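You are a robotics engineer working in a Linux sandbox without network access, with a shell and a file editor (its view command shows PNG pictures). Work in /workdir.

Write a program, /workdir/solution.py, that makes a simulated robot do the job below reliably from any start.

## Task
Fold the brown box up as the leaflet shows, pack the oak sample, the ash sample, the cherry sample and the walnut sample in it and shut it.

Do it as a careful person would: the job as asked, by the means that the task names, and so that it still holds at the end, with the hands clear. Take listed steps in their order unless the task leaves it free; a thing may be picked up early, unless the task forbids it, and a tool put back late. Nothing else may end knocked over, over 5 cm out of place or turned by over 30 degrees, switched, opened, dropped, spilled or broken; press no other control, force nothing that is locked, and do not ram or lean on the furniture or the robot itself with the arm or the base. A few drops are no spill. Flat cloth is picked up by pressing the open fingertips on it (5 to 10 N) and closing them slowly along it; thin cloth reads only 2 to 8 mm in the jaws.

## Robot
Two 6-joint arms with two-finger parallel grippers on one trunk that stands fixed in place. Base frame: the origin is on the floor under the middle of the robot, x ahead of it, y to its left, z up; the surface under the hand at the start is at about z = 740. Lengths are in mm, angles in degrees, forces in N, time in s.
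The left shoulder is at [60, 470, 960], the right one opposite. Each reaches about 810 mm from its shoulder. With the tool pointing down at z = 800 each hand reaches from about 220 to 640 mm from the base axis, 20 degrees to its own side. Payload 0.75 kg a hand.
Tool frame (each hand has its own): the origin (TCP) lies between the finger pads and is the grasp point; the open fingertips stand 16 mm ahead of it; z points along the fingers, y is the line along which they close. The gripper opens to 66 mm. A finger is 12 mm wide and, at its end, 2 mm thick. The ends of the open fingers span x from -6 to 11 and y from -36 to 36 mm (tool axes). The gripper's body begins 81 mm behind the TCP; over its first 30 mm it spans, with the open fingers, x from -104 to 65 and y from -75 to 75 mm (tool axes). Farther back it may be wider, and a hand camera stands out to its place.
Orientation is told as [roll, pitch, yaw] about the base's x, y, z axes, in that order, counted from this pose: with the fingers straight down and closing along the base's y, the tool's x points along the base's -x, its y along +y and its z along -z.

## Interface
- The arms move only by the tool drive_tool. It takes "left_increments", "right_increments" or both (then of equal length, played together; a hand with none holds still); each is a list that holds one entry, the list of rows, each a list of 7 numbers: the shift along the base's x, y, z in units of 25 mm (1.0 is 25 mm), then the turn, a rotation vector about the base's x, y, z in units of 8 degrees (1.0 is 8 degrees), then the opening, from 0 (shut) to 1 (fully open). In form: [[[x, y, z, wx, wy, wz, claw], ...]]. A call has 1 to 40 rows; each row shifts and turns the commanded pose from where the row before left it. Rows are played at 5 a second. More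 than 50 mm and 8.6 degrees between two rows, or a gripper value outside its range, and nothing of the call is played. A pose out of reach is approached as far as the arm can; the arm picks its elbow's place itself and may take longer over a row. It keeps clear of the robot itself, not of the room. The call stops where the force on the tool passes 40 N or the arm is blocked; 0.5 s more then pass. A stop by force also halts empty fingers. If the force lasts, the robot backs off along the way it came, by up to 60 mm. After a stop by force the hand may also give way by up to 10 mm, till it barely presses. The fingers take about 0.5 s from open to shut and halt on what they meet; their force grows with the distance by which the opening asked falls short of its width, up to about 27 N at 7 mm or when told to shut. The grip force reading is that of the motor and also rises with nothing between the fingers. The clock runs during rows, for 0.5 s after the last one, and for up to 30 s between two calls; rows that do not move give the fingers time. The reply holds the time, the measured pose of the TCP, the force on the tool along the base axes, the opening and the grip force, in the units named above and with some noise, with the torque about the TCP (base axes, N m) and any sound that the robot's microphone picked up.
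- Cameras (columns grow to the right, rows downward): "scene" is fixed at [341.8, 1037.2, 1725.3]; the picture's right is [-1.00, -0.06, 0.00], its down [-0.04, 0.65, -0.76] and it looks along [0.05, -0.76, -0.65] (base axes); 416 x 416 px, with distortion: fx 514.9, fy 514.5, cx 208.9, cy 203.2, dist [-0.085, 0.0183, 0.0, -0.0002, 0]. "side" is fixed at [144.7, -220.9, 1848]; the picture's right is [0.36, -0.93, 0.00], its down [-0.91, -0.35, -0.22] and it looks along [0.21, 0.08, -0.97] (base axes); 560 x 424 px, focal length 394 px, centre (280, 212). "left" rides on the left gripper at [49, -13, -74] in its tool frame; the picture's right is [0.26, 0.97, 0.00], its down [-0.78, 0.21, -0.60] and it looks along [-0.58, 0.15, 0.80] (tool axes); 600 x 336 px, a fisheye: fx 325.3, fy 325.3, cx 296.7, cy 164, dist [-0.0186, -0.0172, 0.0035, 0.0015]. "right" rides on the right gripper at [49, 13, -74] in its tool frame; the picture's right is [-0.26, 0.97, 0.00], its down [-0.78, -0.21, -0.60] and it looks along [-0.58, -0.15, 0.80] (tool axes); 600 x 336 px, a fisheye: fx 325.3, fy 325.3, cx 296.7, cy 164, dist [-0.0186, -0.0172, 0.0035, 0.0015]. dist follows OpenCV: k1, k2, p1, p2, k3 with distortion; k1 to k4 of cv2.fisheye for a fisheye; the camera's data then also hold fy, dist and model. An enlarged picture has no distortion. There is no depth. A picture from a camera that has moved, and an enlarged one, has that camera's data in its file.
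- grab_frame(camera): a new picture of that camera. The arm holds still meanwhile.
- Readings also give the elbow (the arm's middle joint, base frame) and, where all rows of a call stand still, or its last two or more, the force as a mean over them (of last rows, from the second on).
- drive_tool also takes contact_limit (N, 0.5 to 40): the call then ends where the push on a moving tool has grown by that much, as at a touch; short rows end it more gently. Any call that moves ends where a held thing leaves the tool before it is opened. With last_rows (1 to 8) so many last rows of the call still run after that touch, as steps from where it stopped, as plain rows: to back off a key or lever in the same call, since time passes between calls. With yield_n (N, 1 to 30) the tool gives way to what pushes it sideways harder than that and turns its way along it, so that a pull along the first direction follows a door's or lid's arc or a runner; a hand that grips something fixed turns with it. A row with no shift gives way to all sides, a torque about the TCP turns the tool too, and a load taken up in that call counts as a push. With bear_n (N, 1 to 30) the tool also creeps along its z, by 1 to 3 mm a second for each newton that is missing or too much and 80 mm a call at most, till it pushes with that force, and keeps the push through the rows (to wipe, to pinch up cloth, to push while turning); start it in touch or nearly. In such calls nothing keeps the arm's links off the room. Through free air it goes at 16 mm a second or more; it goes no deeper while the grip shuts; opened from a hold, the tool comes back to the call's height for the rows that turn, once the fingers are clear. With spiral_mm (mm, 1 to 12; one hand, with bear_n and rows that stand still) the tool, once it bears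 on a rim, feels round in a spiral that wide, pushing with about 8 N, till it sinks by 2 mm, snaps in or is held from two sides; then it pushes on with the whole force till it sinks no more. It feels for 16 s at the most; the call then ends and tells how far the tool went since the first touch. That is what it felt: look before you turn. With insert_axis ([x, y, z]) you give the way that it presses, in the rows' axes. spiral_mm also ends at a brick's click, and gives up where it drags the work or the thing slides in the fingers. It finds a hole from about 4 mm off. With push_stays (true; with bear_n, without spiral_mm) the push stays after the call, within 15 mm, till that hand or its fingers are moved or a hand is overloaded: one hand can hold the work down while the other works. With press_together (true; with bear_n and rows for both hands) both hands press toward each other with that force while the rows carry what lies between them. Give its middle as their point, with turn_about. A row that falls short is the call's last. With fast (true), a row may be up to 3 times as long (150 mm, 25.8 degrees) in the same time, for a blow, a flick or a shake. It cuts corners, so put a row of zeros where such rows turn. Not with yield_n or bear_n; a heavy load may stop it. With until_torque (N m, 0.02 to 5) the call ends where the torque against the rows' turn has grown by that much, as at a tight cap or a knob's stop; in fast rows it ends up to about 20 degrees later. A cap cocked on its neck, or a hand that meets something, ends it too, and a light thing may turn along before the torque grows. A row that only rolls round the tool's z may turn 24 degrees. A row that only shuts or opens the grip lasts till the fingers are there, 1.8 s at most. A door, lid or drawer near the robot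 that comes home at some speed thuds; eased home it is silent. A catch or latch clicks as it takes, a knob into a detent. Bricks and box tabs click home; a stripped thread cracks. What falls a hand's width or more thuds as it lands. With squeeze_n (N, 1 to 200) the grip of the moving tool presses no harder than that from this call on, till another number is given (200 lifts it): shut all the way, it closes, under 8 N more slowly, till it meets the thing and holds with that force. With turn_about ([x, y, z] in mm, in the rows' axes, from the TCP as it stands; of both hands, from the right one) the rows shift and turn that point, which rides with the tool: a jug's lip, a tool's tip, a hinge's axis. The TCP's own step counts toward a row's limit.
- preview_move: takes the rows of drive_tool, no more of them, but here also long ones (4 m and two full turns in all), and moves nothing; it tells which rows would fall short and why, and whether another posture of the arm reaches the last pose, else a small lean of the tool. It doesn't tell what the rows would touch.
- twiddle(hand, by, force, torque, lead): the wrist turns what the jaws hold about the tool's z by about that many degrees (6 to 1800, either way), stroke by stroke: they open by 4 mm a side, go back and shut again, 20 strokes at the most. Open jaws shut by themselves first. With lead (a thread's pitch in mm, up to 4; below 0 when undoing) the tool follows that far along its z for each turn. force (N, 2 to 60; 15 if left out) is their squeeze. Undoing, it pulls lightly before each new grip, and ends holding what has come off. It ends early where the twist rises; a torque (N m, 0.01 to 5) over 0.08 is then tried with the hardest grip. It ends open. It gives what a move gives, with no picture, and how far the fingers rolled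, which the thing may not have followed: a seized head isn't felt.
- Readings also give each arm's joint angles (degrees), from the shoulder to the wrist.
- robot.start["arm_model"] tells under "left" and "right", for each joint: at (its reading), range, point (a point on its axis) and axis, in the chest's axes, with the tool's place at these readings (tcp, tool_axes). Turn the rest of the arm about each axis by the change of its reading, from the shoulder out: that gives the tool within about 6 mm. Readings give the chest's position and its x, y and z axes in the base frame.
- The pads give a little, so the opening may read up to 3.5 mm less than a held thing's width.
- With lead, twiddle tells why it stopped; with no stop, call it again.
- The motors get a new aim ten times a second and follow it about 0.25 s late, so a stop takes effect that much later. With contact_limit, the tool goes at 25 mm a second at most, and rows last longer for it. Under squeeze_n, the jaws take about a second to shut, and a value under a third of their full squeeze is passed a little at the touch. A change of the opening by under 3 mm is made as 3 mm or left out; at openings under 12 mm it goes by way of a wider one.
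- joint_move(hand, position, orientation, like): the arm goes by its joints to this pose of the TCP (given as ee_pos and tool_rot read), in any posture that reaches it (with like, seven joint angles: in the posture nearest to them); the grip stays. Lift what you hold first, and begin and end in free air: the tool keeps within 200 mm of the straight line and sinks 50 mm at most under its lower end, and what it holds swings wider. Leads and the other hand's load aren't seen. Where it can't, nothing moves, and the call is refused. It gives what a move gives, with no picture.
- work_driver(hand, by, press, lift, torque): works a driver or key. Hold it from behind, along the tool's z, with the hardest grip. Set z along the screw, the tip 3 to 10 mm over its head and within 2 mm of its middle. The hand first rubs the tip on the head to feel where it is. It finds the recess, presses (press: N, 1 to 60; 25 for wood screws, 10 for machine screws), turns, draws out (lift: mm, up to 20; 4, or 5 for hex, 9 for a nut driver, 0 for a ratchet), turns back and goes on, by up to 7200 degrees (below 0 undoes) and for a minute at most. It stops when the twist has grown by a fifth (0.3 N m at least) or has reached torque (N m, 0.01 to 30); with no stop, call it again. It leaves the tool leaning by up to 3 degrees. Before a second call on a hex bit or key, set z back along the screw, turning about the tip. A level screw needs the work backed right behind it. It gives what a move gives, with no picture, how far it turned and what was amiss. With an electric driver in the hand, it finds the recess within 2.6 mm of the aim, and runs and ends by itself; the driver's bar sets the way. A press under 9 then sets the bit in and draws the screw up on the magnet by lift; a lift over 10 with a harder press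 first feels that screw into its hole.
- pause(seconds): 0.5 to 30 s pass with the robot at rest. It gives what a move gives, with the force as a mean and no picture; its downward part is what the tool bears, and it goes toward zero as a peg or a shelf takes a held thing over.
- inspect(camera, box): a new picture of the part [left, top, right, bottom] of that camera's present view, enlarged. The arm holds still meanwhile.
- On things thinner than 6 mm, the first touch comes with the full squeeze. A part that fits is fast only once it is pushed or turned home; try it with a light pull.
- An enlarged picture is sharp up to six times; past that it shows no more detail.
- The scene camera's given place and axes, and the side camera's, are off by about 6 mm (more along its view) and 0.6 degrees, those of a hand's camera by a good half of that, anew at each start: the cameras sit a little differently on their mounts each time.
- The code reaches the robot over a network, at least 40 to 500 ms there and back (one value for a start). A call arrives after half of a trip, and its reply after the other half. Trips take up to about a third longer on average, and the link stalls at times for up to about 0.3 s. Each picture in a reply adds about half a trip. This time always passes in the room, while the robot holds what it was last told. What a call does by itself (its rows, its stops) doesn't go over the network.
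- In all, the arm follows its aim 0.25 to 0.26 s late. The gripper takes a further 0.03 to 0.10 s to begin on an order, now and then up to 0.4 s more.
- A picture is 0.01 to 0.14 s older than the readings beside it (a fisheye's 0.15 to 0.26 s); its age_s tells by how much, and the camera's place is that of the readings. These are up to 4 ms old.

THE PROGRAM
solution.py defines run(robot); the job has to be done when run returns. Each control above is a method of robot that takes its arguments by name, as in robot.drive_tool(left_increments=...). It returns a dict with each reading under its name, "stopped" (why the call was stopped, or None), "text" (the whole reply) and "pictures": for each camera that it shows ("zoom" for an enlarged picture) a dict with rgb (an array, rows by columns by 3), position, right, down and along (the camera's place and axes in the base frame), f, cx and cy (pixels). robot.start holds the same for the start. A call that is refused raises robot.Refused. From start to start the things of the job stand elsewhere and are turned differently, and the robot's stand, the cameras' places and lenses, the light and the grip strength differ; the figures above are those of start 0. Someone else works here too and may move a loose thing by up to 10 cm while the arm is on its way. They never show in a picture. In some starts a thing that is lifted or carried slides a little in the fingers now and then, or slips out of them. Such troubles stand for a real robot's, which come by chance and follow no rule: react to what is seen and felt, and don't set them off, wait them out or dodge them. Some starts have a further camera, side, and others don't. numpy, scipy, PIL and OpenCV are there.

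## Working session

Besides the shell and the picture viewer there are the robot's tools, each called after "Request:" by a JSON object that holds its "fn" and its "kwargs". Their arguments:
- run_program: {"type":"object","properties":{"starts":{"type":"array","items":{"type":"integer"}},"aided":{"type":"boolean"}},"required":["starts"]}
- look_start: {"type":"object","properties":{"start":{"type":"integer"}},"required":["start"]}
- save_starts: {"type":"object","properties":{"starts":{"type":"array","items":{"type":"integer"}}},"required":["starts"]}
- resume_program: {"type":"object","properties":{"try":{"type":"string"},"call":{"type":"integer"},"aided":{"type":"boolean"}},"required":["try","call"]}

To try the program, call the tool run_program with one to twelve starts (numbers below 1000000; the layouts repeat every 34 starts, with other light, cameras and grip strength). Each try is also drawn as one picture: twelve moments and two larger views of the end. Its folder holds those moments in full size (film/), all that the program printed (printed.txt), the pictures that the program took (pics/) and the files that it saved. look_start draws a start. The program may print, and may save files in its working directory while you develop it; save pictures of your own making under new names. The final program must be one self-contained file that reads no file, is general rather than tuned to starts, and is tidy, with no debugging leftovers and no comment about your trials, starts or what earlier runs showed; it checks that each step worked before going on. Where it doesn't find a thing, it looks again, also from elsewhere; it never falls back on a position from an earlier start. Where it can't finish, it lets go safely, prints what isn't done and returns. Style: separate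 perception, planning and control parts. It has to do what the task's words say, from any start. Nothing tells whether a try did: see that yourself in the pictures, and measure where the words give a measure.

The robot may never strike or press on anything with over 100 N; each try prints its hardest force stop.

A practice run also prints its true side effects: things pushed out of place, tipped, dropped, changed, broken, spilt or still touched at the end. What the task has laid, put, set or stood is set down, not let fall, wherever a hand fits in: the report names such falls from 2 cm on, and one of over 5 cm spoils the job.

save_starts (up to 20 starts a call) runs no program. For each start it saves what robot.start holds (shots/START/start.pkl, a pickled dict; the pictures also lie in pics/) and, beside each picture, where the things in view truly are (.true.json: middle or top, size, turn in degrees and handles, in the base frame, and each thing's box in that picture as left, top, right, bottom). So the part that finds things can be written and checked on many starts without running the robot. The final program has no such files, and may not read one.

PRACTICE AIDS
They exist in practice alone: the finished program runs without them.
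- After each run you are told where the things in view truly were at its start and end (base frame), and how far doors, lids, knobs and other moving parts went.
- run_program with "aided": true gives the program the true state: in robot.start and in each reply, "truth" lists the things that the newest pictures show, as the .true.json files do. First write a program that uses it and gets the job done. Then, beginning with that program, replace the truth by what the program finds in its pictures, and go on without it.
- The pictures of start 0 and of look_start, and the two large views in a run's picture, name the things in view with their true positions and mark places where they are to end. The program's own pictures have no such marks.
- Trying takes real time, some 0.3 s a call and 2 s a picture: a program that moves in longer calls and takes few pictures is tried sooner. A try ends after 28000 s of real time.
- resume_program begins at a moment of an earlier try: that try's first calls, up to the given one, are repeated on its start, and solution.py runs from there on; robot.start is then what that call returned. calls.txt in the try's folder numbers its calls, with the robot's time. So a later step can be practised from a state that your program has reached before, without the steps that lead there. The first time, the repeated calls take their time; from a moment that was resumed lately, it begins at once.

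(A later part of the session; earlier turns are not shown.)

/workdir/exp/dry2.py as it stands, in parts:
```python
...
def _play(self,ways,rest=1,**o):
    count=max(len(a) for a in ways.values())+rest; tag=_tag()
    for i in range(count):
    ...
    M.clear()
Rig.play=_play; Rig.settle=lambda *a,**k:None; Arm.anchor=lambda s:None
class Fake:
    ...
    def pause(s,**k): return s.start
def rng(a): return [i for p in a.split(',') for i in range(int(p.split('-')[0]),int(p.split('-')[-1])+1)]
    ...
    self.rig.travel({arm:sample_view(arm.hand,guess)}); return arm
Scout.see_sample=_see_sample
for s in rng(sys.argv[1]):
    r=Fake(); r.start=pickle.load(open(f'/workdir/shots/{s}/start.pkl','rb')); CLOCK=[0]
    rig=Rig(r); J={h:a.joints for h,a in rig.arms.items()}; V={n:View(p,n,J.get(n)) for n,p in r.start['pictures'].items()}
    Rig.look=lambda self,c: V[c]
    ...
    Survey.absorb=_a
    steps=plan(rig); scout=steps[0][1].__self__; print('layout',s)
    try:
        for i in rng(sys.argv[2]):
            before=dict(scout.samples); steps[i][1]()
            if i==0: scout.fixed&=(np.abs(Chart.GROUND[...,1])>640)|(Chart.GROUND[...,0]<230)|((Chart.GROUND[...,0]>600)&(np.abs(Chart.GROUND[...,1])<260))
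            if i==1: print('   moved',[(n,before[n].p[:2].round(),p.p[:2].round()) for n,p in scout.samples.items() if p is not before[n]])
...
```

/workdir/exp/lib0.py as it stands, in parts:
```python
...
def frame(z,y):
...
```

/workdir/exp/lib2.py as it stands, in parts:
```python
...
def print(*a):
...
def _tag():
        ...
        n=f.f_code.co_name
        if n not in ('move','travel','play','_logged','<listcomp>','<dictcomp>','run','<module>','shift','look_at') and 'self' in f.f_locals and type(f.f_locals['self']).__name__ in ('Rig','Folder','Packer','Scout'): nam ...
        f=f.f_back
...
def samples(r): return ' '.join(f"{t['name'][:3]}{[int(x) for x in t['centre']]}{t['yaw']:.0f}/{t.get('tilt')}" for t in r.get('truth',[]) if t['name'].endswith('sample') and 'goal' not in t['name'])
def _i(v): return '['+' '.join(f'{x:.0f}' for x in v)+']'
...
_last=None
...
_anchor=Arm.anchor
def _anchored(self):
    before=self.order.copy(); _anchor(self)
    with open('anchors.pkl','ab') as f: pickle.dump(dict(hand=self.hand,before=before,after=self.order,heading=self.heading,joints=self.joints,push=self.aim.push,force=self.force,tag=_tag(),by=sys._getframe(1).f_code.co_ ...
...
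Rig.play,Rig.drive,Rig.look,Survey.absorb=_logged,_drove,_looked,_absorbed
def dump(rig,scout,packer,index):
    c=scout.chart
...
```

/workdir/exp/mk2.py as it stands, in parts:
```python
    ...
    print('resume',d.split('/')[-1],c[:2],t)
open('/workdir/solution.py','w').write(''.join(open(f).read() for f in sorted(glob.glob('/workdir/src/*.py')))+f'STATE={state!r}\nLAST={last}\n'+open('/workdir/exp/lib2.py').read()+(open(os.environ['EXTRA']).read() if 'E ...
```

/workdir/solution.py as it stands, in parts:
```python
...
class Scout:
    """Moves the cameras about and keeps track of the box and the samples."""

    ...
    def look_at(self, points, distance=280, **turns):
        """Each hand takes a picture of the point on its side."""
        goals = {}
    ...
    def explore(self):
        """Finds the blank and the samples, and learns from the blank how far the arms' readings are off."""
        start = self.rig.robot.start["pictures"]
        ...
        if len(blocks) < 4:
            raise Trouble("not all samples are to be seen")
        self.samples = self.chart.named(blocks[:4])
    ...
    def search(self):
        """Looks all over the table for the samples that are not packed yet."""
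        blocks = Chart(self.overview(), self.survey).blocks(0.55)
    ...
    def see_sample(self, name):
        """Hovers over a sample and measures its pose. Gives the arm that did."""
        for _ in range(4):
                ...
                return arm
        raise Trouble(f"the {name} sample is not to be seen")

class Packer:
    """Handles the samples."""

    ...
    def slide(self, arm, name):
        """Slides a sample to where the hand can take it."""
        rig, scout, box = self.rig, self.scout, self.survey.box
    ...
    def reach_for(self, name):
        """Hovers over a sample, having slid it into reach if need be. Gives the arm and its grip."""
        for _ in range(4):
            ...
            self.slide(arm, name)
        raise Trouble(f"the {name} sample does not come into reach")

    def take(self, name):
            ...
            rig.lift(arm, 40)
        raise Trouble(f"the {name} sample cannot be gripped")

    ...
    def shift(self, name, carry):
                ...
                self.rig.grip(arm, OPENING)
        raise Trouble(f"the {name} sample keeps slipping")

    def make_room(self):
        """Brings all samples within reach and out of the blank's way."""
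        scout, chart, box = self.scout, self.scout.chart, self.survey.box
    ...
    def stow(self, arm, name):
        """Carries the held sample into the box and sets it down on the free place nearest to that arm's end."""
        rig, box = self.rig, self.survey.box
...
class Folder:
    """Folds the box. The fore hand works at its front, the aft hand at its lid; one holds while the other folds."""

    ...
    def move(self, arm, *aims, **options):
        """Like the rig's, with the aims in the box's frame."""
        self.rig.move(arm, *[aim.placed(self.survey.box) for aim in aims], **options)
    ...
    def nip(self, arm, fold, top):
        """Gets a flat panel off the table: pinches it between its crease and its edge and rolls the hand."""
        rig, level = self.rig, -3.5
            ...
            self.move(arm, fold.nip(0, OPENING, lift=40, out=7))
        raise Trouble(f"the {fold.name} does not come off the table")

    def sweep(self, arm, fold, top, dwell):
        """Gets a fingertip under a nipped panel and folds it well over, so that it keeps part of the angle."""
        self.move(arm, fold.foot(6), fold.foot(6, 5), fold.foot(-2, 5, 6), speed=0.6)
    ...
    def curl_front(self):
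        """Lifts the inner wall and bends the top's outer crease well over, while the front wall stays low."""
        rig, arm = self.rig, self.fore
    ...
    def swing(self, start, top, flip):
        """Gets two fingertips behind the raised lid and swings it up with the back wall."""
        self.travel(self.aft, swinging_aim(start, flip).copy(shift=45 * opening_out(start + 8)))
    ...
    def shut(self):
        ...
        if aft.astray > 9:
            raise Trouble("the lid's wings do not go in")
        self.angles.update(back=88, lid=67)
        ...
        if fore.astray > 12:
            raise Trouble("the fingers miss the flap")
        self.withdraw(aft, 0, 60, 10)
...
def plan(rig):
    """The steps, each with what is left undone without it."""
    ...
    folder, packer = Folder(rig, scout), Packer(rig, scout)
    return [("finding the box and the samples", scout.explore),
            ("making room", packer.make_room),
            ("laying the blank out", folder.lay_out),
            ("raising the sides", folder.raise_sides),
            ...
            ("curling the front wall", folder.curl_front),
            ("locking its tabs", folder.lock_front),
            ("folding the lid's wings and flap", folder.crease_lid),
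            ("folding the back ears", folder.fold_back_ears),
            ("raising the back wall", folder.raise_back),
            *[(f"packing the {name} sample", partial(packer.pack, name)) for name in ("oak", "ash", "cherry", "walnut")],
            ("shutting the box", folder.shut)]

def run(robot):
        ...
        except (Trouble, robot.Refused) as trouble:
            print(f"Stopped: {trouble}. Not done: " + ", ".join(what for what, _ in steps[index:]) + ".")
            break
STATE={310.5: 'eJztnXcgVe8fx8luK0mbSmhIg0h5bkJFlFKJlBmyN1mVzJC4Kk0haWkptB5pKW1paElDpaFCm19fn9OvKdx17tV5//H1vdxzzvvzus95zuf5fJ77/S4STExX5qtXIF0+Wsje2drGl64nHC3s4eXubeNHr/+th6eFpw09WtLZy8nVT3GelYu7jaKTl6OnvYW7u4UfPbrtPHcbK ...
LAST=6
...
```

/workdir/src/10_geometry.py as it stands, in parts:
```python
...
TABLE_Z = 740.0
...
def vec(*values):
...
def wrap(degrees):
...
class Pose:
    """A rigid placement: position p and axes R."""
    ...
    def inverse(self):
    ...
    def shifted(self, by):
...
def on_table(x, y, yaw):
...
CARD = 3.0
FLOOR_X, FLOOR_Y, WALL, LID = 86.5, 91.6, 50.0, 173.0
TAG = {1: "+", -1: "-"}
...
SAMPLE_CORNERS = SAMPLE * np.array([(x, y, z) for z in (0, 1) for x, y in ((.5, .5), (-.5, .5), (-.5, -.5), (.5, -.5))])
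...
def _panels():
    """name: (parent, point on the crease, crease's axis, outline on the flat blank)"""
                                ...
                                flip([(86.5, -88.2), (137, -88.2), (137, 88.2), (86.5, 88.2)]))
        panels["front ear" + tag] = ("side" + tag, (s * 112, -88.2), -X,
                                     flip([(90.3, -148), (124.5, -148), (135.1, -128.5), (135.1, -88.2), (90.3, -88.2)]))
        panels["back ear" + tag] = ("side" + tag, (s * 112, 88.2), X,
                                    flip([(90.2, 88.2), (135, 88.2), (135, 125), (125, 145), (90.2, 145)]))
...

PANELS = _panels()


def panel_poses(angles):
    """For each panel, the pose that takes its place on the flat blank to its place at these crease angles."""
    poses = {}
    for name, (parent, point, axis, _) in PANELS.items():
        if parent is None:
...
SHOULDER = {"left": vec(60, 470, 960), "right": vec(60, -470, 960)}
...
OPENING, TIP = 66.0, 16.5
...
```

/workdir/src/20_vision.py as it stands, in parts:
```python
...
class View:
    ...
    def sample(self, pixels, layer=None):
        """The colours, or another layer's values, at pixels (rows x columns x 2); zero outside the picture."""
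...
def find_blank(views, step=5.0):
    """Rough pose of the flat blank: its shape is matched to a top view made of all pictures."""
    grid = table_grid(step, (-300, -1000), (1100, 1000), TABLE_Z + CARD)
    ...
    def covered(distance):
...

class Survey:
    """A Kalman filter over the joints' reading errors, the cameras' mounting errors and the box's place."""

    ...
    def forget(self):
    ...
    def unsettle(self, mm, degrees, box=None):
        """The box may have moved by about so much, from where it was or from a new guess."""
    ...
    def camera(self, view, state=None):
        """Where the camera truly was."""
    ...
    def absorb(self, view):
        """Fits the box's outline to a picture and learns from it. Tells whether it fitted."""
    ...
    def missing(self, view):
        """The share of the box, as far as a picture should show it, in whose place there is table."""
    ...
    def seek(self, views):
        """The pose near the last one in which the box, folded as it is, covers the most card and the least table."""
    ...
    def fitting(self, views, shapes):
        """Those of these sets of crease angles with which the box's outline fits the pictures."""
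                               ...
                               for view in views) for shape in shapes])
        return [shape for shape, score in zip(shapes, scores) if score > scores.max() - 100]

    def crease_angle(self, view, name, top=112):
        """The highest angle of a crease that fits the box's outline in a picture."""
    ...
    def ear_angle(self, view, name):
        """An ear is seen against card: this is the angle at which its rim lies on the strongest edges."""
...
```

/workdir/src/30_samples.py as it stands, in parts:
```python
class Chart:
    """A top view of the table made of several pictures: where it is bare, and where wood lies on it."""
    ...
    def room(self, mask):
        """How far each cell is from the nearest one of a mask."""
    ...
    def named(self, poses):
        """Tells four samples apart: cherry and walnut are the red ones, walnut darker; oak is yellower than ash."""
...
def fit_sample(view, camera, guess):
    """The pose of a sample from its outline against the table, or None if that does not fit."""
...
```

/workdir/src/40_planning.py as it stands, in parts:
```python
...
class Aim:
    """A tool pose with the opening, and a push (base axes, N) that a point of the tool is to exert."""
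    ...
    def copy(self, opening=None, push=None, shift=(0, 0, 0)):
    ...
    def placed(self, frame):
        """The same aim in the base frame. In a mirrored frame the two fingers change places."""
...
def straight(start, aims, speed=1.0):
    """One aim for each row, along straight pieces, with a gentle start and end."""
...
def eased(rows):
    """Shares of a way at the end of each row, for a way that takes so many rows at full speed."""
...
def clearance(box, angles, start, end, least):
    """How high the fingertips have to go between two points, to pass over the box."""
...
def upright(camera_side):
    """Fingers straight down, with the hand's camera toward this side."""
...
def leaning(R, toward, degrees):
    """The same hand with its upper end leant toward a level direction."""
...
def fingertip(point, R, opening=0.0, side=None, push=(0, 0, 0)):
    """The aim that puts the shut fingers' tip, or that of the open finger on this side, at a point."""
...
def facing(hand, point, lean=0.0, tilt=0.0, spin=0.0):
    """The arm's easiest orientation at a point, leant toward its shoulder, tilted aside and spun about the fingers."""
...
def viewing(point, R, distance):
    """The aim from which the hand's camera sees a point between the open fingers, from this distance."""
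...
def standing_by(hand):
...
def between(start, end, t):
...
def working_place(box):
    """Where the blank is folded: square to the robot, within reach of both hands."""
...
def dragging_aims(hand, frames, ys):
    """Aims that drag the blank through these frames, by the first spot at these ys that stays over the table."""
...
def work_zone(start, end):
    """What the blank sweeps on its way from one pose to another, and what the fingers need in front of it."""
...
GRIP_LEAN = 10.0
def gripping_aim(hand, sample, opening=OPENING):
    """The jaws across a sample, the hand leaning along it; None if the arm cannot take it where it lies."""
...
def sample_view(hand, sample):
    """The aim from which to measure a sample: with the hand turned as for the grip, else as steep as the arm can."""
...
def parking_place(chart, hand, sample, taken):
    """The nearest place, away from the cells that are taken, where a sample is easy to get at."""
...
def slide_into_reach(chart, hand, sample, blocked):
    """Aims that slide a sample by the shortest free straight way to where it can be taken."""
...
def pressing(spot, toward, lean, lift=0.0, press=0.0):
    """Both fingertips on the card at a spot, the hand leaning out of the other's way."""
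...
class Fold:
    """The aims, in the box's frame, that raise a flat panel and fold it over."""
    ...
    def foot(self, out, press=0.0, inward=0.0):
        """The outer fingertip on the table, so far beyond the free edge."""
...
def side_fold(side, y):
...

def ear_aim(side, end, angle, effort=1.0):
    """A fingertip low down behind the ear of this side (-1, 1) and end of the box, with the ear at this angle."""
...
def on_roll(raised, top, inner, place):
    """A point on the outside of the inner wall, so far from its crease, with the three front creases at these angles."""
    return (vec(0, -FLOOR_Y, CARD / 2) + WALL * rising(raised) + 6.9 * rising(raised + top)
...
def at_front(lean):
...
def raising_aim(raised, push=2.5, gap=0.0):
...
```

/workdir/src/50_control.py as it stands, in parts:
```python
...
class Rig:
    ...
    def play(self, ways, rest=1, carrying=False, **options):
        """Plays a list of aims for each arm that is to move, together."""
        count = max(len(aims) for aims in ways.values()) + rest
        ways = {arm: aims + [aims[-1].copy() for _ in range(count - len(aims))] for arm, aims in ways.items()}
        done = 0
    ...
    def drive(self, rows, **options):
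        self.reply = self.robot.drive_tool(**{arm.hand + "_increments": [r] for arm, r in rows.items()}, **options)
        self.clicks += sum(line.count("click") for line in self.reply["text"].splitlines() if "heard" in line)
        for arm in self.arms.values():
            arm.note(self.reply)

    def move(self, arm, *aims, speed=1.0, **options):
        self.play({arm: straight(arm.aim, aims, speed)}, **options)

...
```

```bash
cd /workdir; cat > src/60_job.py <<'EOF'


# ======================================================================================
# The job
# ======================================================================================

class Scout:
    """Moves the cameras about and keeps track of the box and the samples."""

    def __init__(self, rig):
        self.rig, self.survey = rig, rig.survey
        self.cameras = [name for name in ("scene", "side") if name in rig.robot.start["pictures"]]
        self.samples, self.chart, self.fixed = {}, None, None
        self.overviews = 0

    def arm_at(self, point):
        return self.rig.arms["left" if point[1] > 0 else "right"]

    def look_at(self, points, distance, **turns):
        """Each hand takes a picture of the point on its side."""
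        goals = {}
        for point in points:
            arm = self.arm_at(point)
            height = clearance(self.survey.box, self.survey.angles, point, point, 30) - 30
            goals[arm] = viewing(point, facing(arm.hand, point, **turns), distance + height)
        self.rig.travel(goals)
        return [self.rig.look(arm.hand) for arm in goals]

    def overview(self):
        """Pictures of both ends of the table, from other places each time, and from the fixed cameras."""
        views, aside = [], (0, 60, -60)[self.overviews % 3]
        self.overviews += 1
        for x, y, lean in ((540, 330 + aside, 0), (400, 480 - aside / 2, -15)):
            views += self.look_at([vec(x, y, TABLE_Z), vec(x, -y, TABLE_Z)], 330, lean=lean)
        return views + [self.rig.look(name) for name in self.cameras]

    def ends(self):
        """Points near the two ends of the box, one for each hand to look at."""
        ends = sorted(self.survey.box @ [(0, 220, 0), (0, -110, 0)], key=lambda point: -point[1])
        return [np.clip(ends[0], (340, 150, 0), (400, 300, 1e3)), np.clip(ends[1], (340, -300, 0), (400, -150, 1e3))]

    def explore(self):
        """Finds the blank and the samples, and learns from the blank how far the arms' readings are off."""
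        self.survey.forget()
        views = [self.rig.look(name) for name in (*self.cameras, *self.rig.arms)]
        self.survey.unsettle(25, 5, find_blank(views))
        misfits = sum(not self.survey.absorb(view) for view in views)
        for distance, lean, tilt, spin in ((300, -15, 0, 0), (260, 0, -20, -75), (260, 0, 20, 75), (280, -25, -25, 0)):
            for view in self.look_at(self.ends(), distance, lean=lean, tilt=tilt, spin=spin):
                misfits += self.survey.missing(view) > ASKEW or not self.survey.absorb(view)
                views.append(view)
        if misfits > 2:
            raise Trouble("the pictures of the blank do not agree")
        chart = Chart(views + self.overview(), self.survey)
        blocks = chart.blocks()
        if len(blocks) < 4:
            raise Trouble("not all samples are to be seen")
        self.chart, self.samples = chart, chart.named(blocks[:4])
        movable = chart.covered(work_zone(self.survey.box, self.survey.box)[:-1] + self.outlines())
        bare = cv2.morphologyEx(np.uint8(chart.bare), cv2.MORPH_CLOSE, np.ones((5, 5))) > 0
        self.fixed = ~bare & (chart.room(movable) > 20)

    def outlines(self, but=None):
        return [pose @ SAMPLE_CORNERS for name, pose in self.samples.items() if name != but]

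    def sight(self, views):
        """The box's rough pose: the one last known, unless these pictures show the table in its place."""
        if max(self.survey.missing(view) for view in views) < ASKEW:
            return self.survey.box
        return self.survey.seek(views + [self.rig.look("scene")])

    def see_box(self, arm):
        """Measures the box's place anew, from where the hand is. Gives the picture."""
        view = self.rig.look(arm.hand)
        if distance(self.sight([view]), self.survey.box) > 25:
            raise Trouble("the box has moved")
        self.survey.unsettle(3, 1)
        self.survey.absorb(view)
        return view

    def find_box(self):
        """Measures the box's place with both hands, also where it has moved far."""
        for lean in (-10, -22):
            views = self.look_at(self.ends(), 280, lean=lean)
            self.survey.unsettle(10, 3, self.sight(views))
            if sum(self.survey.absorb(view) for view in views):
                return
        raise Trouble("the box is not to be seen")

    def search(self):
        """Looks all over the table for the samples that are not packed yet."""
        blocks = Chart(self.overview(), self.survey).blocks(0.55)
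        gaps = [[np.linalg.norm(block.p - pose.p) for block in blocks] for pose in self.samples.values()]
        names = list(self.samples)
        for i, j in zip(*linear_sum_assignment(np.square(gaps))):
            self.samples[names[i]] = blocks[j]

    def see_sample(self, name):
        """Hovers over a sample and measures its pose. Gives the arm that did."""
        for _ in range(4):
            guess = self.samples[name]
            arm = self.arm_at(guess.p)
            self.rig.travel({arm: sample_view(arm.hand, guess)})
            view = self.rig.look(arm.hand)
            others = [pose for other, pose in self.samples.items() if other != name]
            blocks = [block for block in Chart([view], self.survey).blocks(0.5)
                      if all(np.linalg.norm(block.p - other.p) > 35 for other in others)]
            block = min(blocks, key=lambda block: np.linalg.norm(block.p - guess.p), default=None)
            pose = block and np.linalg.norm(block.p - guess.p) < 160 and fit_sample(view, self.survey.camera(view), block)
            if not pose:
                self.search()
                continue
            self.samples[name] = pose
            if np.linalg.norm(pose.p - guess.p) < 25 and abs(wrap(2 * (pose.yaw - guess.yaw))) < 50:
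                return arm
        raise Trouble(f"the {name} sample is not to be seen")


class Packer:
    """Handles the samples."""

    def __init__(self, rig, scout):
        self.rig, self.scout, self.survey = rig, scout, rig.survey
        self.slots = [vec(x, y, CARD) for x in (31, -31) for y in (46, -32)]

    def slide(self, arm, name):
        """Slides a sample to where the hand can take it."""
        rig, scout, box = self.rig, self.scout, self.survey.box
        blocked = scout.fixed | scout.chart.covered(scout.outlines(name) + work_zone(box, box)[:-1])
        aims = slide_into_reach(scout.chart, arm.hand, scout.samples[name], blocked)
        rig.travel({arm: aims[0].copy(push=(0, 0, 0), shift=15 * Z)}, 60)
        rig.move(arm, aims[0].copy(push=aims[0].push * Z))
        rig.play({arm: aims}, rest=2)
        rig.lift(arm, 40)
        scout.samples[name] = scout.samples[name].shifted(aims[-1].tool.p - aims[0].tool.p)

    def reach_for(self, name):
        """Hovers over a sample, having slid it into reach if need be. Gives the arm and its grip."""
        for _ in range(4):
            arm = self.scout.see_sample(name)
            aim = gripping_aim(arm.hand, self.scout.samples[name])
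            if aim:
                return arm, aim
            self.slide(arm, name)
        raise Trouble(f"the {name} sample does not come into reach")

    def take(self, name):
        """Grips a sample. Gives the arm."""
        rig = self.rig
        for _ in range(4):
            arm, aim = self.reach_for(name)
            rig.travel({arm: aim.copy(shift=80 * Z)}, 80)
            rig.move(arm, aim.copy(shift=24 * Z), speed=1.5)
            rig.settle(arm)
            rig.move(arm, aim)
            if arm.astray < 8:
                rig.grip(arm, 0, squeeze_n=200)
                if arm.loaded:
                    return arm
                rig.grip(arm, OPENING)
            rig.lift(arm, 40)
        raise Trouble(f"the {name} sample cannot be gripped")

    def set_down(self, arm, aim):
        rig = self.rig
        rig.settle(arm, carrying=True)
        rig.move(arm, aim.copy(opening=0, shift=4 * Z), aim.copy(opening=0, push=-5 * Z), speed=0.7, carrying=True)
        if arm.astray > 12:
            raise Trouble("something is in the sample's way")
        rig.grip(arm, 56)
        rig.lift(arm, 55)

    def put(self, arm, name, place):
        """Sets the held sample down on the table."""
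        aim = gripping_aim(arm.hand, place, 0)
        self.rig.travel({arm: aim.copy(shift=30 * Z)}, 38, carrying=True)
        self.set_down(arm, aim)
        self.scout.samples[name] = place

    def shift(self, name, carry):
        """Takes a sample and has it carried somewhere. If that fails, the sample goes back to where it was."""
        for _ in range(4):
            arm = self.take(name)
            try:
                self.rig.move(arm, arm.aim.copy(shift=30 * Z), carrying=True, rest=0)
                return carry(arm, name)
            except Slipped:
                self.scout.samples[name] = on_table(*arm.tool.p[:2], Pose(R=arm.tool.R).yaw)
                self.rig.grip(arm, OPENING)
            except Trouble:
                if arm.loaded:
                    self.put(arm, name, self.scout.samples[name])
                raise
        raise Trouble(f"the {name} sample keeps slipping")

    def make_room(self):
        """Brings all samples within reach and out of the blank's way."""
        scout, chart, box = self.scout, self.scout.chart, self.survey.box
        zone = chart.covered(work_zone(box, working_place(box)))

        def park(arm, name):
            taken = scout.fixed | zone | chart.covered(scout.outlines(name))
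            self.put(arm, name, parking_place(chart, arm.hand, scout.samples[name], taken))

        for name in scout.samples:
            if not gripping_aim(scout.arm_at(scout.samples[name].p).hand, scout.samples[name]):
                self.reach_for(name)
            if chart.room(zone)[chart.covered([scout.samples[name] @ SAMPLE_CORNERS])].min() < 28:
                self.shift(name, park)

    def stow(self, arm, name):
        """Carries the held sample into the box and sets it down on the free place nearest to that arm's end."""
        rig, box = self.rig, self.survey.box
        end = np.sign((box.inverse() @ SHOULDER[arm.hand])[1])
        slot = max(self.slots, key=lambda slot: end * slot[1])
        aim = fingertip(slot + 8 * Z, leaning(upright(end * Y), end * Y, GRIP_LEAN), 0).placed(box)
        height = clearance(box, self.survey.angles, arm.tool.p, box @ slot, 85)
        entry = [aim.copy(shift=box.R @ vec(0, 170, height - 11))] if end > 0 else []
        entry.append(aim.copy(shift=70 * Z))
        rig.travel({arm: entry[0]}, 80, carrying=True)
        rig.move(arm, *entry[1:], aim.copy(shift=28 * Z), carrying=True)
        rig.look(arm.hand)
        self.set_down(arm, aim)
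        self.slots = [other for other in self.slots if other is not slot]
        del self.scout.samples[name]
        rig.move(arm, *[aim.copy(opening=OPENING) for aim in reversed(entry)], speed=1.5)
        rig.look(arm.hand)
        rig.travel({arm: standing_by(arm.hand)})

    def pack(self, name):
        if name in self.scout.samples:
            self.shift(name, self.stow)


class Folder:
    """Folds the box. The fore hand works at its front, the aft hand at its lid; one holds while the other folds."""

    def __init__(self, rig, scout):
        self.rig, self.scout, self.survey = rig, scout, rig.survey
        self.angles, self.laid_out = self.survey.angles, False

    @property
    def aft(self):
        return self.scout.arm_at(self.survey.box.R[:, 1])

    @property
    def fore(self):
        return self.scout.arm_at(-self.survey.box.R[:, 1])

    def move(self, arm, *aims, **options):
        """Like the rig's, with the aims in the box's frame."""
        self.rig.move(arm, *[aim.placed(self.survey.box) for aim in aims], **options)

    def travel(self, arm, aim):
        self.rig.travel({arm: aim.placed(self.survey.box)})

    def withdraw(self, arm, *by):
        free = arm.aim.copy(push=(0, 0, 0))
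        self.rig.move(arm, free, free.copy(shift=self.survey.box.R @ by), speed=1.5, rest=0)

    def hold(self, arm, spot, toward, lean, press):
        """Presses the box down on the table, unless the hand does so already."""
        aim = pressing(spot, toward, lean, 0, press)
        if arm.pushing and distance(arm.aim.tool, aim.placed(self.survey.box).tool) < 20:
            return
        self.rig.travel({other: standing_by(other.hand) for other in self.rig.arms.values() if other.pushing and other is not arm})
        self.travel(arm, pressing(spot, toward, lean, 22))
        self.move(arm, pressing(spot, toward, lean, 3))
        self.rig.settle(arm)
        self.move(arm, aim)

    def hold_floor(self):
        self.hold(self.aft, vec(0, 72, 0), Y, 42, 20)

    def hold_roll(self):
        self.hold(self.fore, vec(0, -88, WALL), -Y, 45, 15)

    def confirm(self, name, seen, least):
        """A crease has to keep at least this angle once it is let go."""
        if seen < least:
            self.angles[name] = seen
            raise Trouble(f"the {name} stays at only {seen} degrees")

    def drag(self, frames):
        """Drags the box through these frames with a fingertip of each hand."""
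        rig = self.rig
        ways = {self.fore: dragging_aims(self.fore.hand, frames, (-30,) if self.angles else (-80, -50)),
                self.aft: dragging_aims(self.aft.hand, frames, (270, 230, 200))}
        rig.travel({arm: aims[0].copy(push=(0, 0, 0), shift=12 * Z) for arm, aims in ways.items()})
        rig.play({arm: straight(arm.aim, [aims[0].copy(push=aims[0].push * Z)]) for arm, aims in ways.items()})
        rig.play(ways, rest=2)
        rig.play({arm: straight(arm.aim, [arm.aim.copy(push=(0, 0, 0), shift=up * Z) for up in (0, 15)]) for arm in ways})

    def tow(self, frames):
        """Takes the box through these frames by its locked front."""
        rig, arm, grip = self.rig, self.fore, pinching_aim(30, 0, 0)
        self.travel(arm, grip.copy(opening=40, shift=45 * Z))
        self.move(arm, grip.copy(opening=40), grip, squeeze_n=200)
        rig.play({arm: [grip.placed(frame) for frame in frames]}, rest=2)
        rig.grip(arm, 40)
        rig.lift(arm, 45)

    def lay_out(self, slack=0):
        """Brings the box to the working place, aiming beyond that as far as it has been seen to lag."""
        way, gain = np.inf, 1.0
        for tries in range(slack, slack + 8):
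            self.scout.find_box()
            box = self.survey.box
            place = working_place(box)
            if np.linalg.norm(box.p - place.p) < 8 + tries and abs(wrap(box.yaw - place.yaw)) < 2.5 + tries / 4:
                self.laid_out = True
                return
            way, before = distance(box, place), way
            gain = min(gain / max(1 - way / before, 0.3), 1 + 50 / way)
            frames = [between(box, place, gain * t) for t in (0, *eased(2.1 + gain * way / 13))]
            (self.tow if self.angles.get("front", 0) > 80 else self.drag)(frames)
            self.survey.unsettle(10, 3, place)
        raise Trouble("the box does not come to its place")

    def nip(self, arm, fold, top):
        """Gets a flat panel off the table: pinches it between its crease and its edge and rolls the hand."""
        rig, level = self.rig, -3.5
        self.travel(arm, fold.nip(level, fold.span, lift=40, out=7))
        for _ in range(4):
            self.scout.see_box(arm)
            self.move(arm, fold.nip(level, fold.span, lift=4, out=7))
            rig.settle(arm)
            self.move(arm, fold.nip(level, fold.span, out=7, press=6),
                      fold.nip(level, fold.span, out=-1, press=6, inward=6), speed=0.6)
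            self.move(arm, fold.nip(level, fold.span, press=22, inward=5), rest=0)
            self.move(arm, fold.nip(level, fold.span, press=22, inward=5).copy(opening=fold.width - 10), rest=0, squeeze_n=10)
            for rolls, speed in (((level, 3), 0.2), (np.linspace(3, top, 6), 0.8)):
                width = max(arm.width + 2, fold.width)
                self.move(arm, *[fold.nip(roll, width, press=22, inward=5).copy(opening=fold.width - 10) for roll in rolls],
                          speed=speed, rest=2)
            held = arm.width > fold.width - 4
            self.move(arm, fold.nip(top, OPENING, press=6), fold.nip(top / 2, OPENING, press=6),
                      fold.nip(0, OPENING, press=3), fold.nip(0, OPENING, lift=2), rest=0)
            if held:
                return
            self.move(arm, fold.nip(0, OPENING, lift=40, out=7))
        raise Trouble(f"the {fold.name} does not come off the table")

    def sweep(self, arm, fold, top, dwell):
        """Gets a fingertip under a nipped panel and folds it well over, so that it keeps part of the angle."""
        self.move(arm, fold.foot(6), fold.foot(6, 5), fold.foot(-2, 5, 6), speed=0.6)
        self.move(arm, *[fold.behind(angle) for angle in np.linspace(12, top - 18, 16)])
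        arm.anchor()
        self.move(arm, *[fold.behind(angle) for angle in np.linspace(top - 18, top, 7)], rest=5 * dwell, speed=0.5)
        back = 0.6 * top - 12
        self.move(arm, *[fold.behind(angle, effort=max(0, angle - back - 15) / (top - back))
                         for angle in np.linspace(top, back, 8)], speed=1.3)
        self.rig.lift(arm, 55)

    def fold_up(self, arm, fold, nip, top, dwell, stays, least):
        if self.angles.get(fold.name, 0) < 25:
            self.nip(arm, fold, nip)
        else:
            self.travel(arm, fold.foot(6).copy(shift=70 * Z))
            self.scout.see_box(arm)
        self.angles[fold.name] = stays
        self.sweep(arm, fold, top, dwell)
        self.confirm(fold.name, self.survey.crease_angle(self.rig.look(arm.hand), fold.name), least)

    def fold_ear(self, arm, name, side, end, top):
        self.travel(arm, ear_aim(side, end, -38).copy(shift=55 * Z))
        self.scout.see_box(arm)
        self.move(arm, *[ear_aim(side, end, angle) for angle in np.linspace(-38, top, 13)], speed=0.8, rest=20)
        self.move(arm, *[ear_aim(side, end, angle, 0) for angle in np.linspace(top, 50, 6)],
                  ear_aim(side, end, 50, 0).copy(shift=50 * Z), speed=1.2)
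        self.angles[name] = 0.59 * top
        self.confirm(name, self.survey.ear_angle(self.rig.look(arm.hand), name), 62)

    def raise_side(self, side):
        self.hold_floor()
        self.fold_up(self.fore, side_fold(side, -55), 27, 146, 6, 86, 76)
        self.angles.update({end + TAG[side]: -12 for end in ("front ear", "back ear")})

    def fold_front_ear(self, side):
        self.hold_floor()
        self.fold_ear(self.fore, "front ear" + TAG[side], side, -1, 143 if side > 0 else 136)

    def right_sides(self):
        """Folding the ears has made the sides lean out again."""
        arm = self.fore
        self.hold_floor()
        for fold in (side_fold(-1, -20), side_fold(1, -20)):
            self.travel(arm, fold.behind(66, effort=0).copy(shift=30 * Z))
            self.move(arm, fold.behind(66, effort=0), fold.behind(80, effort=0), fold.behind(93, effort=0.5), speed=0.7, rest=3)
            self.move(arm, fold.behind(70, effort=0), fold.behind(70, effort=0).copy(shift=35 * Z))
            self.confirm(fold.name, self.survey.crease_angle(self.rig.look(arm.hand), fold.name), 72)

    def curl_front(self):
        """Lifts the inner wall and bends the top's outer crease well over, while the front wall stays low."""
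        rig, arm = self.rig, self.fore
        self.hold_floor()
        scoop = [fingertip(vec(0, y, z), at_front(35), OPENING, -Y, push)
                 for y, z, push in ((-204, 6, 0 * Z), (-204, 0, -3 * Z), (-191, 0, 3 * (Y - Z)))]
        if self.angles.get("top", 0) < 20:
            self.nip(arm, Fold("inner wall", vec(0, -148.5, 0), -Y, 48.1, 170, at_front(0), 12), 30)
        else:
            self.travel(arm, scoop[0].copy(shift=70 * Z))
        self.move(arm, *scoop, speed=0.6)
        self.move(arm, scooping_aim(5, 9, 8, 1), scooping_aim(20, 12, 10, 1.5), scooping_aim(36, 13, 10, 1.5), speed=0.6)
        self.move(arm, scooping_aim(22, 8, 6), scooping_aim(12, 4, 4), scooping_aim(10, 4, 4, gap=22))
        rig.lift(arm, 45)
        behind = leading_aim(14, 5, 5, 20, gap=12)
        self.move(arm, behind.copy(shift=45 * Z), behind, squeeze_n=200)
        rig.settle(arm)
        self.move(arm, leading_aim(14, 5, 5, 20, (1, 0)), leading_aim(25, 10, 9, 20, (2.5, 0)),
                  leading_aim(33, 18, 15, 20, (3, -1.5)), leading_aim(36, 30, 20, 30, (2.5, -1.5)), speed=0.5)
        self.move(arm, leading_aim(39, 44, 21, 40, (2, -1.5)), leading_aim(43, 56, 21, 50, (1.5, -2)), speed=0.5)
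        self.move(arm, curling_aim(30, 58, 26, 4), curling_aim(18, 70, 26, 4), speed=0.5)
        self.move(arm, curling_aim(17, 88, 24, 4), speed=0.4)
        self.move(arm, curling_aim(15, 100, 22, 4), speed=0.4, rest=5)
        self.move(arm, curling_aim(15, 75, 16, 1), curling_aim(15, 58, 12, 0, gap=8), speed=0.6)
        rig.lift(arm, 75)
        self.angles.update(front=13, top=60, inner=12)
        self.confirm("top", self.survey.crease_angle(rig.look(arm.hand), "top"), 45)

    def pinch_roll(self):
        """Squeezes the inner wall against the front wall, rocking the hand so that the tabs find their slots."""
        rig, arm = self.rig, self.fore
        for _ in range(3):
            self.move(arm, pinching_aim(11, 24, -7), speed=0.7, rest=0, squeeze_n=200)
            self.move(arm, pinching_aim(11, 0, -7), rest=2)
            self.move(arm, pinching_aim(12, 0, 9), speed=0.5, rest=2)
            if arm.width < 11:
                break
        self.move(arm, pinching_aim(12, 0, 8, 15), pinching_aim(11, 0, -7, 19), speed=0.5, rest=4)
        self.move(arm, pinching_aim(11, 0, -7), pinching_aim(11, 18, -7), speed=0.7)
        rig.grip(arm, 35)
        rig.lift(arm, 60)

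    def roll_front(self):
        """Raises the front wall and rolls the inner wall over the ears, into the box."""
        rig, arm, low = self.rig, self.fore, self.angles["front"]
        self.hold_floor()
        first = raising_aim(low, 0, gap=14)
        self.travel(arm, first.copy(shift=vec(0, -25, 80)))
        self.move(arm, first.copy(shift=vec(0, -12, 18)), first.copy(shift=3 * Z))
        rig.settle(arm)
        for angles in ((13, 22, 32, 42), (52, 62), (70, 78), (86,)):
            self.move(arm, *[raising_aim(max(angle, low)) for angle in angles], speed=0.5)
        for way in ((56, 14, 0, 9, 43), (60, 15, 1), (75, 20, 5), (72, 36, 7), (70, 50, 7), (70, 65, 6), (72, 80, 4), (74, 95, 3)):
            self.move(arm, folding_aim(*way), speed=0.5)
        rig.clicks = 0
        self.pinch_roll()
        self.travel(arm, viewing(vec(0, -110, 30), at_front(0), 210))
        self.angles.update(self.survey.fitting([rig.look(arm.hand)], FRONT_SHAPES)[0])
        self.confirm("front", self.angles["front"], 80)

    def lock_front(self):
        """Presses the roll down until both tabs have clicked into their slots."""
        rig, arm = self.rig, self.fore
        self.hold_floor()
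        above = fingertip(vec(0, -86.5, 62), upright(-Y), OPENING)
        for _ in range(3):
            self.travel(arm, above)
            rig.settle(arm)
            for press in (8, 16, 24):
                self.move(arm, above.copy(shift=-9 * Z, push=-press * Z), rest=2)
            rig.lift(arm, 40)
            if rig.clicks >= 2:
                self.angles.update({name + tag: 89.5 for name in ("side", "front ear") for tag in "+-"})
                return
            self.travel(arm, pinching_aim(70, 30, -7))
            self.pinch_roll()
        raise Trouble("the tabs do not click into their slots")

    def crease_lid(self, fold, top, dwell, stays, least):
        """Folds a wing or the flap, while the lid still lies on the table."""
        self.hold(self.fore, vec(0, 150, 0), -Y, 45, 20)
        self.fold_up(self.aft, fold, 24, top, dwell, stays, least)

    def fold_back_ear(self, side):
        self.hold_roll()
        self.fold_ear(self.aft, "back ear" + TAG[side], side, 1, 143)

    def swing(self, top, flip):
        """Gets two fingertips behind the raised lid and swings it up with the back wall."""
        start = max(self.gape - 13, 6.5)
        self.travel(self.aft, swinging_aim(start, flip).copy(shift=45 * opening_out(min(start + 8, 90))))
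        self.move(self.aft, *[swinging_aim(angle, flip) for angle in np.linspace(start, max(start, 62), 8)], speed=1.2)
        self.move(self.aft, *[swinging_aim(angle, flip) for angle in np.linspace(max(start, 62), top, 10)])

    @property
    def gape(self):
        """How far the lid has come up from the table and over the box."""
        return self.angles.get("back", 0) + self.angles.get("lid", 0)

    def see_lid(self):
        """Measures the lid's angle and the box's place, with both hands off it."""
        self.rig.travel({self.aft: standing_by(self.aft.hand)})
        self.travel(self.fore, viewing(vec(0, 0, 0), upright(-Y), 300))
        views = [self.rig.look(name) for name in (self.fore.hand, *self.scout.cameras)]
        shapes = self.survey.fitting(views, LID_SHAPES)
        self.angles.update(shapes[len(shapes) // 2])
        self.scout.see_box(self.fore)

    def lift_lid(self):
        """Lifts the lid by its flap, far enough for it to stay off the table."""
        rig, arm = self.rig, self.aft
        self.travel(arm, lifting_aim(0, 40, 70))
        self.scout.see_box(arm)
        self.move(arm, lifting_aim(0, 40))
        rig.settle(arm)
        rig.grip(arm, 0, squeeze_n=200)
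        self.move(arm, *[lifting_aim(angle, 0) for angle in np.linspace(0, 54, 8)], rest=15)
        self.move(arm, *[lifting_aim(angle, 0) for angle in np.linspace(54, 22, 5)], speed=1.3, rest=0)
        self.move(arm, lifting_aim(22, 50), lifting_aim(22, 50, 45))
        self.angles["back"] = 18
        self.confirm("back", self.survey.crease_angle(rig.look(arm.hand), "back", 40), 12)

    def raise_back(self):
        """Folds the back wall up against the ears, with the lid. Let go, they lean back half way."""
        rig, arm = self.rig, self.aft
        rig.travel({arm: lifting_aim(self.gape, 40, 70).placed(self.survey.box)})
        self.hold(self.fore, vec(0, -45, 0), -Y, 10, 14)
        if self.gape < 12:
            self.lift_lid()
        self.swing(100, 1)
        rig.robot.pause(seconds=5)
        self.move(arm, *[swinging_aim(angle).copy(push=(0, 0, 0)) for angle in np.linspace(100, 25, 12)],
                  swinging_aim(25).copy(push=(0, 0, 0), shift=45 * opening_out(33)), speed=1.4)
        self.angles["back"] = 35
        self.withdraw(arm, 0, 70, 40)
        self.see_lid()
        self.confirm("back", self.angles["back"], 24)
        rig.travel({self.fore: standing_by(self.fore.hand)})

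    def lower_lid(self):
        """Swings the lid over the box until its wings are inside, and keeps it there."""
        if self.gape < 120:
            self.hold_roll()
        self.swing(134, -1)
        self.withdraw(self.fore, 0, -80, 60)
        self.move(self.aft, *[swinging_aim(angle, -1) for angle in np.linspace(134, 155, 5)], speed=0.7)
        self.angles.update(back=88, lid=67)
        if self.aft.astray > 9:
            raise Trouble("the lid's wings do not go in")

    def tuck_flap(self):
        """Takes the lid over, tucks its flap in behind the front wall and presses it home against a backstop."""
        rig, aft, fore = self.rig, self.aft, self.fore
        self.travel(fore, tucking_aim(25, 40, gap=25).copy(shift=vec(0, -70, 20)))
        self.move(fore, tucking_aim(25, 40, gap=25), tucking_aim(25, 40, gap=8))
        rig.settle(fore)
        self.move(fore, tucking_aim(25, 40), tucking_aim(22, 46), speed=0.7)
        if fore.astray > 12:
            raise Trouble("the fingers miss the flap")
        self.withdraw(aft, 0, 60, 10)
        self.move(aft, backstop_aim(112, 75), backstop_aim(108, 8), backstop_aim(95, 6), speed=1.3)
        rig.settle(aft)
        self.move(aft, backstop_aim(95, 0, 3), backstop_aim(95, 0, 14), speed=0.7)
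        box = self.survey.box
        self.survey.unsettle(0, 0, box.shifted(box.R @ Y * ((box.inverse() @ (aft.tool @ aft.aim.at))[1] - 94.5)))
        self.move(fore, tucking_aim(21, 60), tucking_aim(19.5, 75), tucking_aim(19, 90), speed=0.6)
        fore.anchor()
        self.move(fore, tucking_aim(18, 103), speed=0.6)
        self.move(fore, tucking_aim(13, 101, 26), speed=0.5)
        self.move(fore, tucking_aim(8, 95, 17), speed=0.5)
        self.move(fore, tucking_aim(6, 45, 12), tucking_aim(0, 0, 9).copy(push=-4 * Z), speed=0.6, rest=25)
        self.move(fore, tucking_aim(0, 0, 9, gap=5), tucking_aim(0, 0, 9, gap=70))
        self.move(aft, backstop_aim(95, 0), backstop_aim(110, 10), backstop_aim(130, 120), speed=1.5)

    def shut(self):
        self.see_lid()
        self.lower_lid()
        self.tuck_flap()
        self.see_lid()
        if self.gape < 172:
            raise Trouble("the lid does not stay shut")


class Job:
    """The steps in their order, and what is done when one of them fails."""

    def __init__(self, robot):
        self.rig = Rig(robot)
        self.scout = Scout(self.rig)
        self.folder, self.packer = Folder(self.rig, self.scout), Packer(self.rig, self.scout)

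    def steps(self):
        folder, sides = self.folder, {"far": 1, "near": -1}
        return [("finding the box and the samples", self.scout.explore),
                ("making room", self.packer.make_room),
                ("laying the blank out", folder.lay_out),
                *[(f"raising the {word} side", partial(folder.raise_side, side)) for word, side in sides.items()],
                *[(f"folding the {word} front ear", partial(folder.fold_front_ear, side)) for word, side in sides.items()],
                ("righting the sides", folder.right_sides),
                ("curling the inner wall", folder.curl_front),
                ("rolling the front wall over", folder.roll_front),
                ("locking its tabs", folder.lock_front),
                *[(f"folding the {word} wing", partial(folder.crease_lid, wing_fold(side), 165, 5, 96, 88))
                  for word, side in sides.items()],
                ("folding the flap", partial(folder.crease_lid, flap_fold(), 95, 0, 45, 32)),
                *[(f"folding the {word} back ear", partial(folder.fold_back_ear, side)) for word, side in sides.items()],
                ("raising the back wall", folder.raise_back),
                *[(f"packing the {name} sample", partial(self.packer.pack, name)) for name in ("oak", "ash", "cherry", "walnut")],
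                ("shutting the box", folder.shut)]

    def recover(self):
        """Finds the box anew, and brings it back if it has left the working place."""
        self.rig.travel({arm: standing_by(hand) for hand, arm in self.rig.arms.items()})
        if self.folder.laid_out:
            self.folder.lay_out(slack=16)
        elif self.scout.chart:
            self.scout.find_box()

    def attempt(self, what, step):
        """Tries a step up to three times. Tells whether it came off."""
        for again in (False, True, True):
            try:
                if again:
                    self.recover()
                step()
                return True
            except Trouble as trouble:
                print(f"While {what}: {trouble}.")
                self.rig.let_go()
        return False


def run(robot):
    job = Job(robot)
    steps = job.steps()
    for index, (what, step) in enumerate(steps):
        if not job.attempt(what, step):
            print("Not done: " + ", ".join(what for what, _ in steps[index:]) + ".")
            return
    print("The box is folded, packed and shut.")
EOF
python3 - <<'EOF'
import re
p='/workdir/src/40_planning.py'; s=open(p).read()
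s=s.replace('''def ear_aim(side''','''def wing_fold(side):
    return Fold("wing" + TAG[side], vec(side * 82, 245, 0), side * X, 42.2, 161, upright(-Y))


def flap_fold():
    return Fold("flap", vec(0, 314.6, 0), Y, 41.6, 155, upright(-X))


def ear_aim(side''')
open(p,'w').write(s)
p='/workdir/src/10_geometry.py'; s=open(p).read()
s=s.replace('''PANELS = _panels()
''','''PANELS = _panels()

# What the front and the lid may look like when they are let go.
FRONT_SHAPES = [dict(front=89.5, top=89.5, inner=89.5)] + [dict(front=angle, top=60, inner=50) for angle in range(15, 80, 5)]
LID_SHAPES = [dict(back=back, lid=gape - back, flap=np.interp(gape, (155, 165), (45, 88)))
              for gape in range(0, 181, 4) for back in [np.interp(gape, (0, 52, 106, 150), (0, 52, 52, 88))]]
''')
open(p,'w').write(s)
p='/workdir/src/20_vision.py'; s=open(p).read()
s=s.replace('''class Survey:
''','''ASKEW = 0.08


class Survey:
''')
s=s.replace('''        return [shape for shape, score in zip(shapes, scores) if score > scores.max() - 100]''','''        self.scores = scores
        return [shape for shape, score in zip(shapes, scores) if score > scores.max() - 100]''')
open(p,'w').write(s)
p='/workdir/src/50_control.py'; s=open(p).read()
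s=s.replace('''        count = max(len(aims) for aims in ways.values()) + rest
''','''        count = max((len(aims) + rest for aims in ways.values()), default=0)
''')
s=s.replace('''        self.reply = self.robot.drive_tool(**{arm.hand + "_increments": [r] for arm, r in rows.items()}, **options)
''','''        try:
            self.reply = self.robot.drive_tool(**{arm.hand + "_increments": [r] for arm, r in rows.items()}, **options)
        except self.robot.Refused as refusal:
            for arm in rows:
                arm.halted()
            raise Trouble(f"a move was refused ({refusal})") from refusal
''')
open(p,'w').write(s)

p='/workdir/exp/lib2.py'; s=open(p).read()
s=s.replace('''def _anchored(self):
    before=self.order.copy(); _anchor(self)''','''def _anchored(self,*a):
    before=self.order.copy(); _anchor(self,*a)''')
s=s.replace("in ('Rig','Folder','Packer','Scout')","in ('Rig','Folder','Packer','Scout','Job')")
s=s[:s.index('def dump(')]+'''def _wrap(cls,name,fmt):
    f=getattr(cls,name)
    def g(self,*a,**k):
        r=f(self,*a,**k); print('  '+name,fmt(self,r,*a),'|',angles(_last[1]) if _last and name!='missing' else ''); return r
    setattr(cls,name,g)
_wrap(Survey,'missing',lambda s,r,v:f'{v.name} {r:.3f}')
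_wrap(Survey,'seek',lambda s,r,v:f'{_i(r.p[:2])} {r.yaw:.0f} was {s.state[36:]}')
_wrap(Survey,'ear_angle',lambda s,r,v,n:f'{n} {r}')
_wrap(Survey,'fitting',lambda s,r,v,sh:f"{[{k:round(x) for k,x in q.items()} for q in (r[0],r[-1])]}"+(f' margin {s.scores[0]-s.scores[1:].max():.0f}' if sh is FRONT_SHAPES else ''))
def dump(job,index):
    rig,scout,packer=job.rig,job.scout,job.packer; c=scout.chart
    s=dict(index=index,survey=rig.survey.__dict__,samples={n:(p.p,p.R) for n,p in scout.samples.items()},scout={k:v for k,v in scout.__dict__.items() if k not in ('rig','survey','samples','chart')},bare=c and c.bare,
        packer={k:v for k,v in packer.__dict__.items() if k not in ('rig','survey','scout')},laid_out=job.folder.laid_out,clicks=rig.clicks,
        arms={h:dict(order=a.order,goal=a.goal,heading=a.heading,opening=a.opening,aim=(a.aim.tool.p,a.aim.tool.R,a.aim.opening,a.aim.push,a.aim.at)) for h,a in rig.arms.items()})
    rig.reply=rig.robot.pause(seconds=0.5)
    builtins.print('CMD',index,rig.reply['clock'],base64.b64encode(zlib.compress(pickle.dumps(s))).decode(),file=open('state.txt','a'))
def run(robot):
    t0=time.time(); first=0
    if STATE: robot.start=dict(robot.pause(seconds=0.5),pictures={})
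    job=Job(robot); rig,scout,packer=job.rig,job.scout,job.packer
    if STATE:
        s=pickle.loads(zlib.decompress(base64.b64decode(STATE[min(STATE,key=lambda t:abs(t+0.8-robot.start['clock']))]))); rig.survey.__dict__.update(s['survey']); first=s['index']
        job.folder.angles=rig.survey.angles; job.folder.laid_out=s['laid_out']; rig.clicks=s['clicks']
        for h,a in rig.arms.items():
            d=s['arms'][h]; p,R,*rest=d.pop('aim'); a.__dict__.update(d); a.aim=Aim(Pose(p,R),*rest)
        scout.__dict__.update(s['scout']); packer.__dict__.update(s['packer']); scout.samples={n:Pose(*v) for n,v in s['samples'].items()}
        scout.chart=Chart([],rig.survey); scout.chart.bare=s['bare']
    if 'hook' in globals(): hook(job)
    for index,(what,step) in enumerate(job.steps()):
        if not first<=index<=LAST: continue
        if index>first: dump(job,index)
        print(f'== {index} {what} real {time.time()-t0:.0f}',samples(rig.reply))
        try: ok=job.attempt(what,step)
        except Exception as e: ok=False; print(traceback.format_exc())
        if not ok: print('FAILED',index,what); break
        if index==0: print('offsets',scout.cameras,rig.survey.state[:6],rig.survey.state[12:18],{n:_i(p.p[:2]) for n,p in scout.samples.items()})
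    r=robot.grab_frame(camera='scene')
    print(f"END real {time.time()-t0:.0f} clock {rig.reply['clock']:.0f}",angles(r),samples(r))
'''
open(p,'w').write(s)

p='/workdir/exp/dry2.py'; s=open(p).read()
s=s.replace("Arm.anchor=lambda s:None","Arm.anchor=lambda *s:None")
s=s.replace("    count=max(len(a) for a in ways.values())+rest; tag=_tag()","    if not ways: return\n    count=max(len(a) for a in ways.values())+rest; tag=_tag(); self.clicks=2")
s=s.replace("rig=Rig(r); J=","job=Job(r); rig=job.rig; J=")
s=s.replace("steps=plan(rig); scout=steps[0][1].__self__;","steps=job.steps(); scout=job.scout;")
s=s.replace("Scout.see_sample=_see_sample","""Scout.see_sample=_see_sample
Survey.missing=lambda s,v:0; Survey.crease_angle=Survey.ear_angle=lambda s,*a:100
Survey.fitting=lambda s,v,sh:[sh[0]] if sh is FRONT_SHAPES else [dict(back=35,lid=0)] if s.angles.get('lid',0)<1 else [sh[-1]]""")
s=s.replace("before=dict(scout.samples); steps[i][1]()","before=dict(scout.samples); steps[i][1]()\n            if len(sys.argv)>3 and i in rng(sys.argv[3]): print('  recover after',i); rig.let_go(); rig.survey.state[36:]+=(-60,50,10); job.recover(); scout.overview()")
open(p,'w').write(s)
EOF
sed -i 's/grep "FAILED\\|^END\\|^STOP"/grep "FAILED\\|^END\\|^STOP\\|^While\\|seek\\|Error"/' sum.sh; cat sum.sh
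timeout 550 python3 exp/dry2.py 0,17 0-21
```

```text
# sum.sh RUN: step summary of all starts of a run
date +%H:%M; for d in /workdir/runs/$(printf %03d $1)_*; do echo "$(basename $d): $(grep -c . $d/out.txt) lines; last step: $(grep '^==' $d/out.txt | tail -1 | cut -c1-50)"; grep "FAILED\|^END\|^STOP\|^While\|seek\|Error" $d/out.txt | cut -c1-250; done
layout 0
   moved [('oak', array([440., 340.]), array([456., 372.])), ('ash', array([ 272., -340.]), array([ 273., -390.]))]
    right_sides {'gap': 21}
   time 811
layout 17
   moved [('ash', array([ 464., -336.]), array([ 496., -352.])), ('cherry', array([252., 208.]), array([420., 504.]))]
    right_sides {'gap': 27}
   time 823
```

```bash
cd /workdir; timeout 550 python3 exp/dry2.py 0,17 0-21 4,8,10,16,20; python3 exp/mk2.py
```

```text
layout 0
   moved [('oak', array([440., 340.]), array([456., 372.])), ('ash', array([ 272., -340.]), array([ 273., -390.]))]
  recover after 4
    right_sides {'gap': 21}
  recover after 8
  recover after 10
  recover after 16
  recover after 20
   time 1006
layout 17
   moved [('ash', array([ 464., -336.]), array([ 496., -352.])), ('cherry', array([252., 208.]), array([420., 504.]))]
  recover after 4
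    right_sides {'gap': 27}
  recover after 8
  recover after 10
  recover after 16
  recover after 20
   time 1017
```

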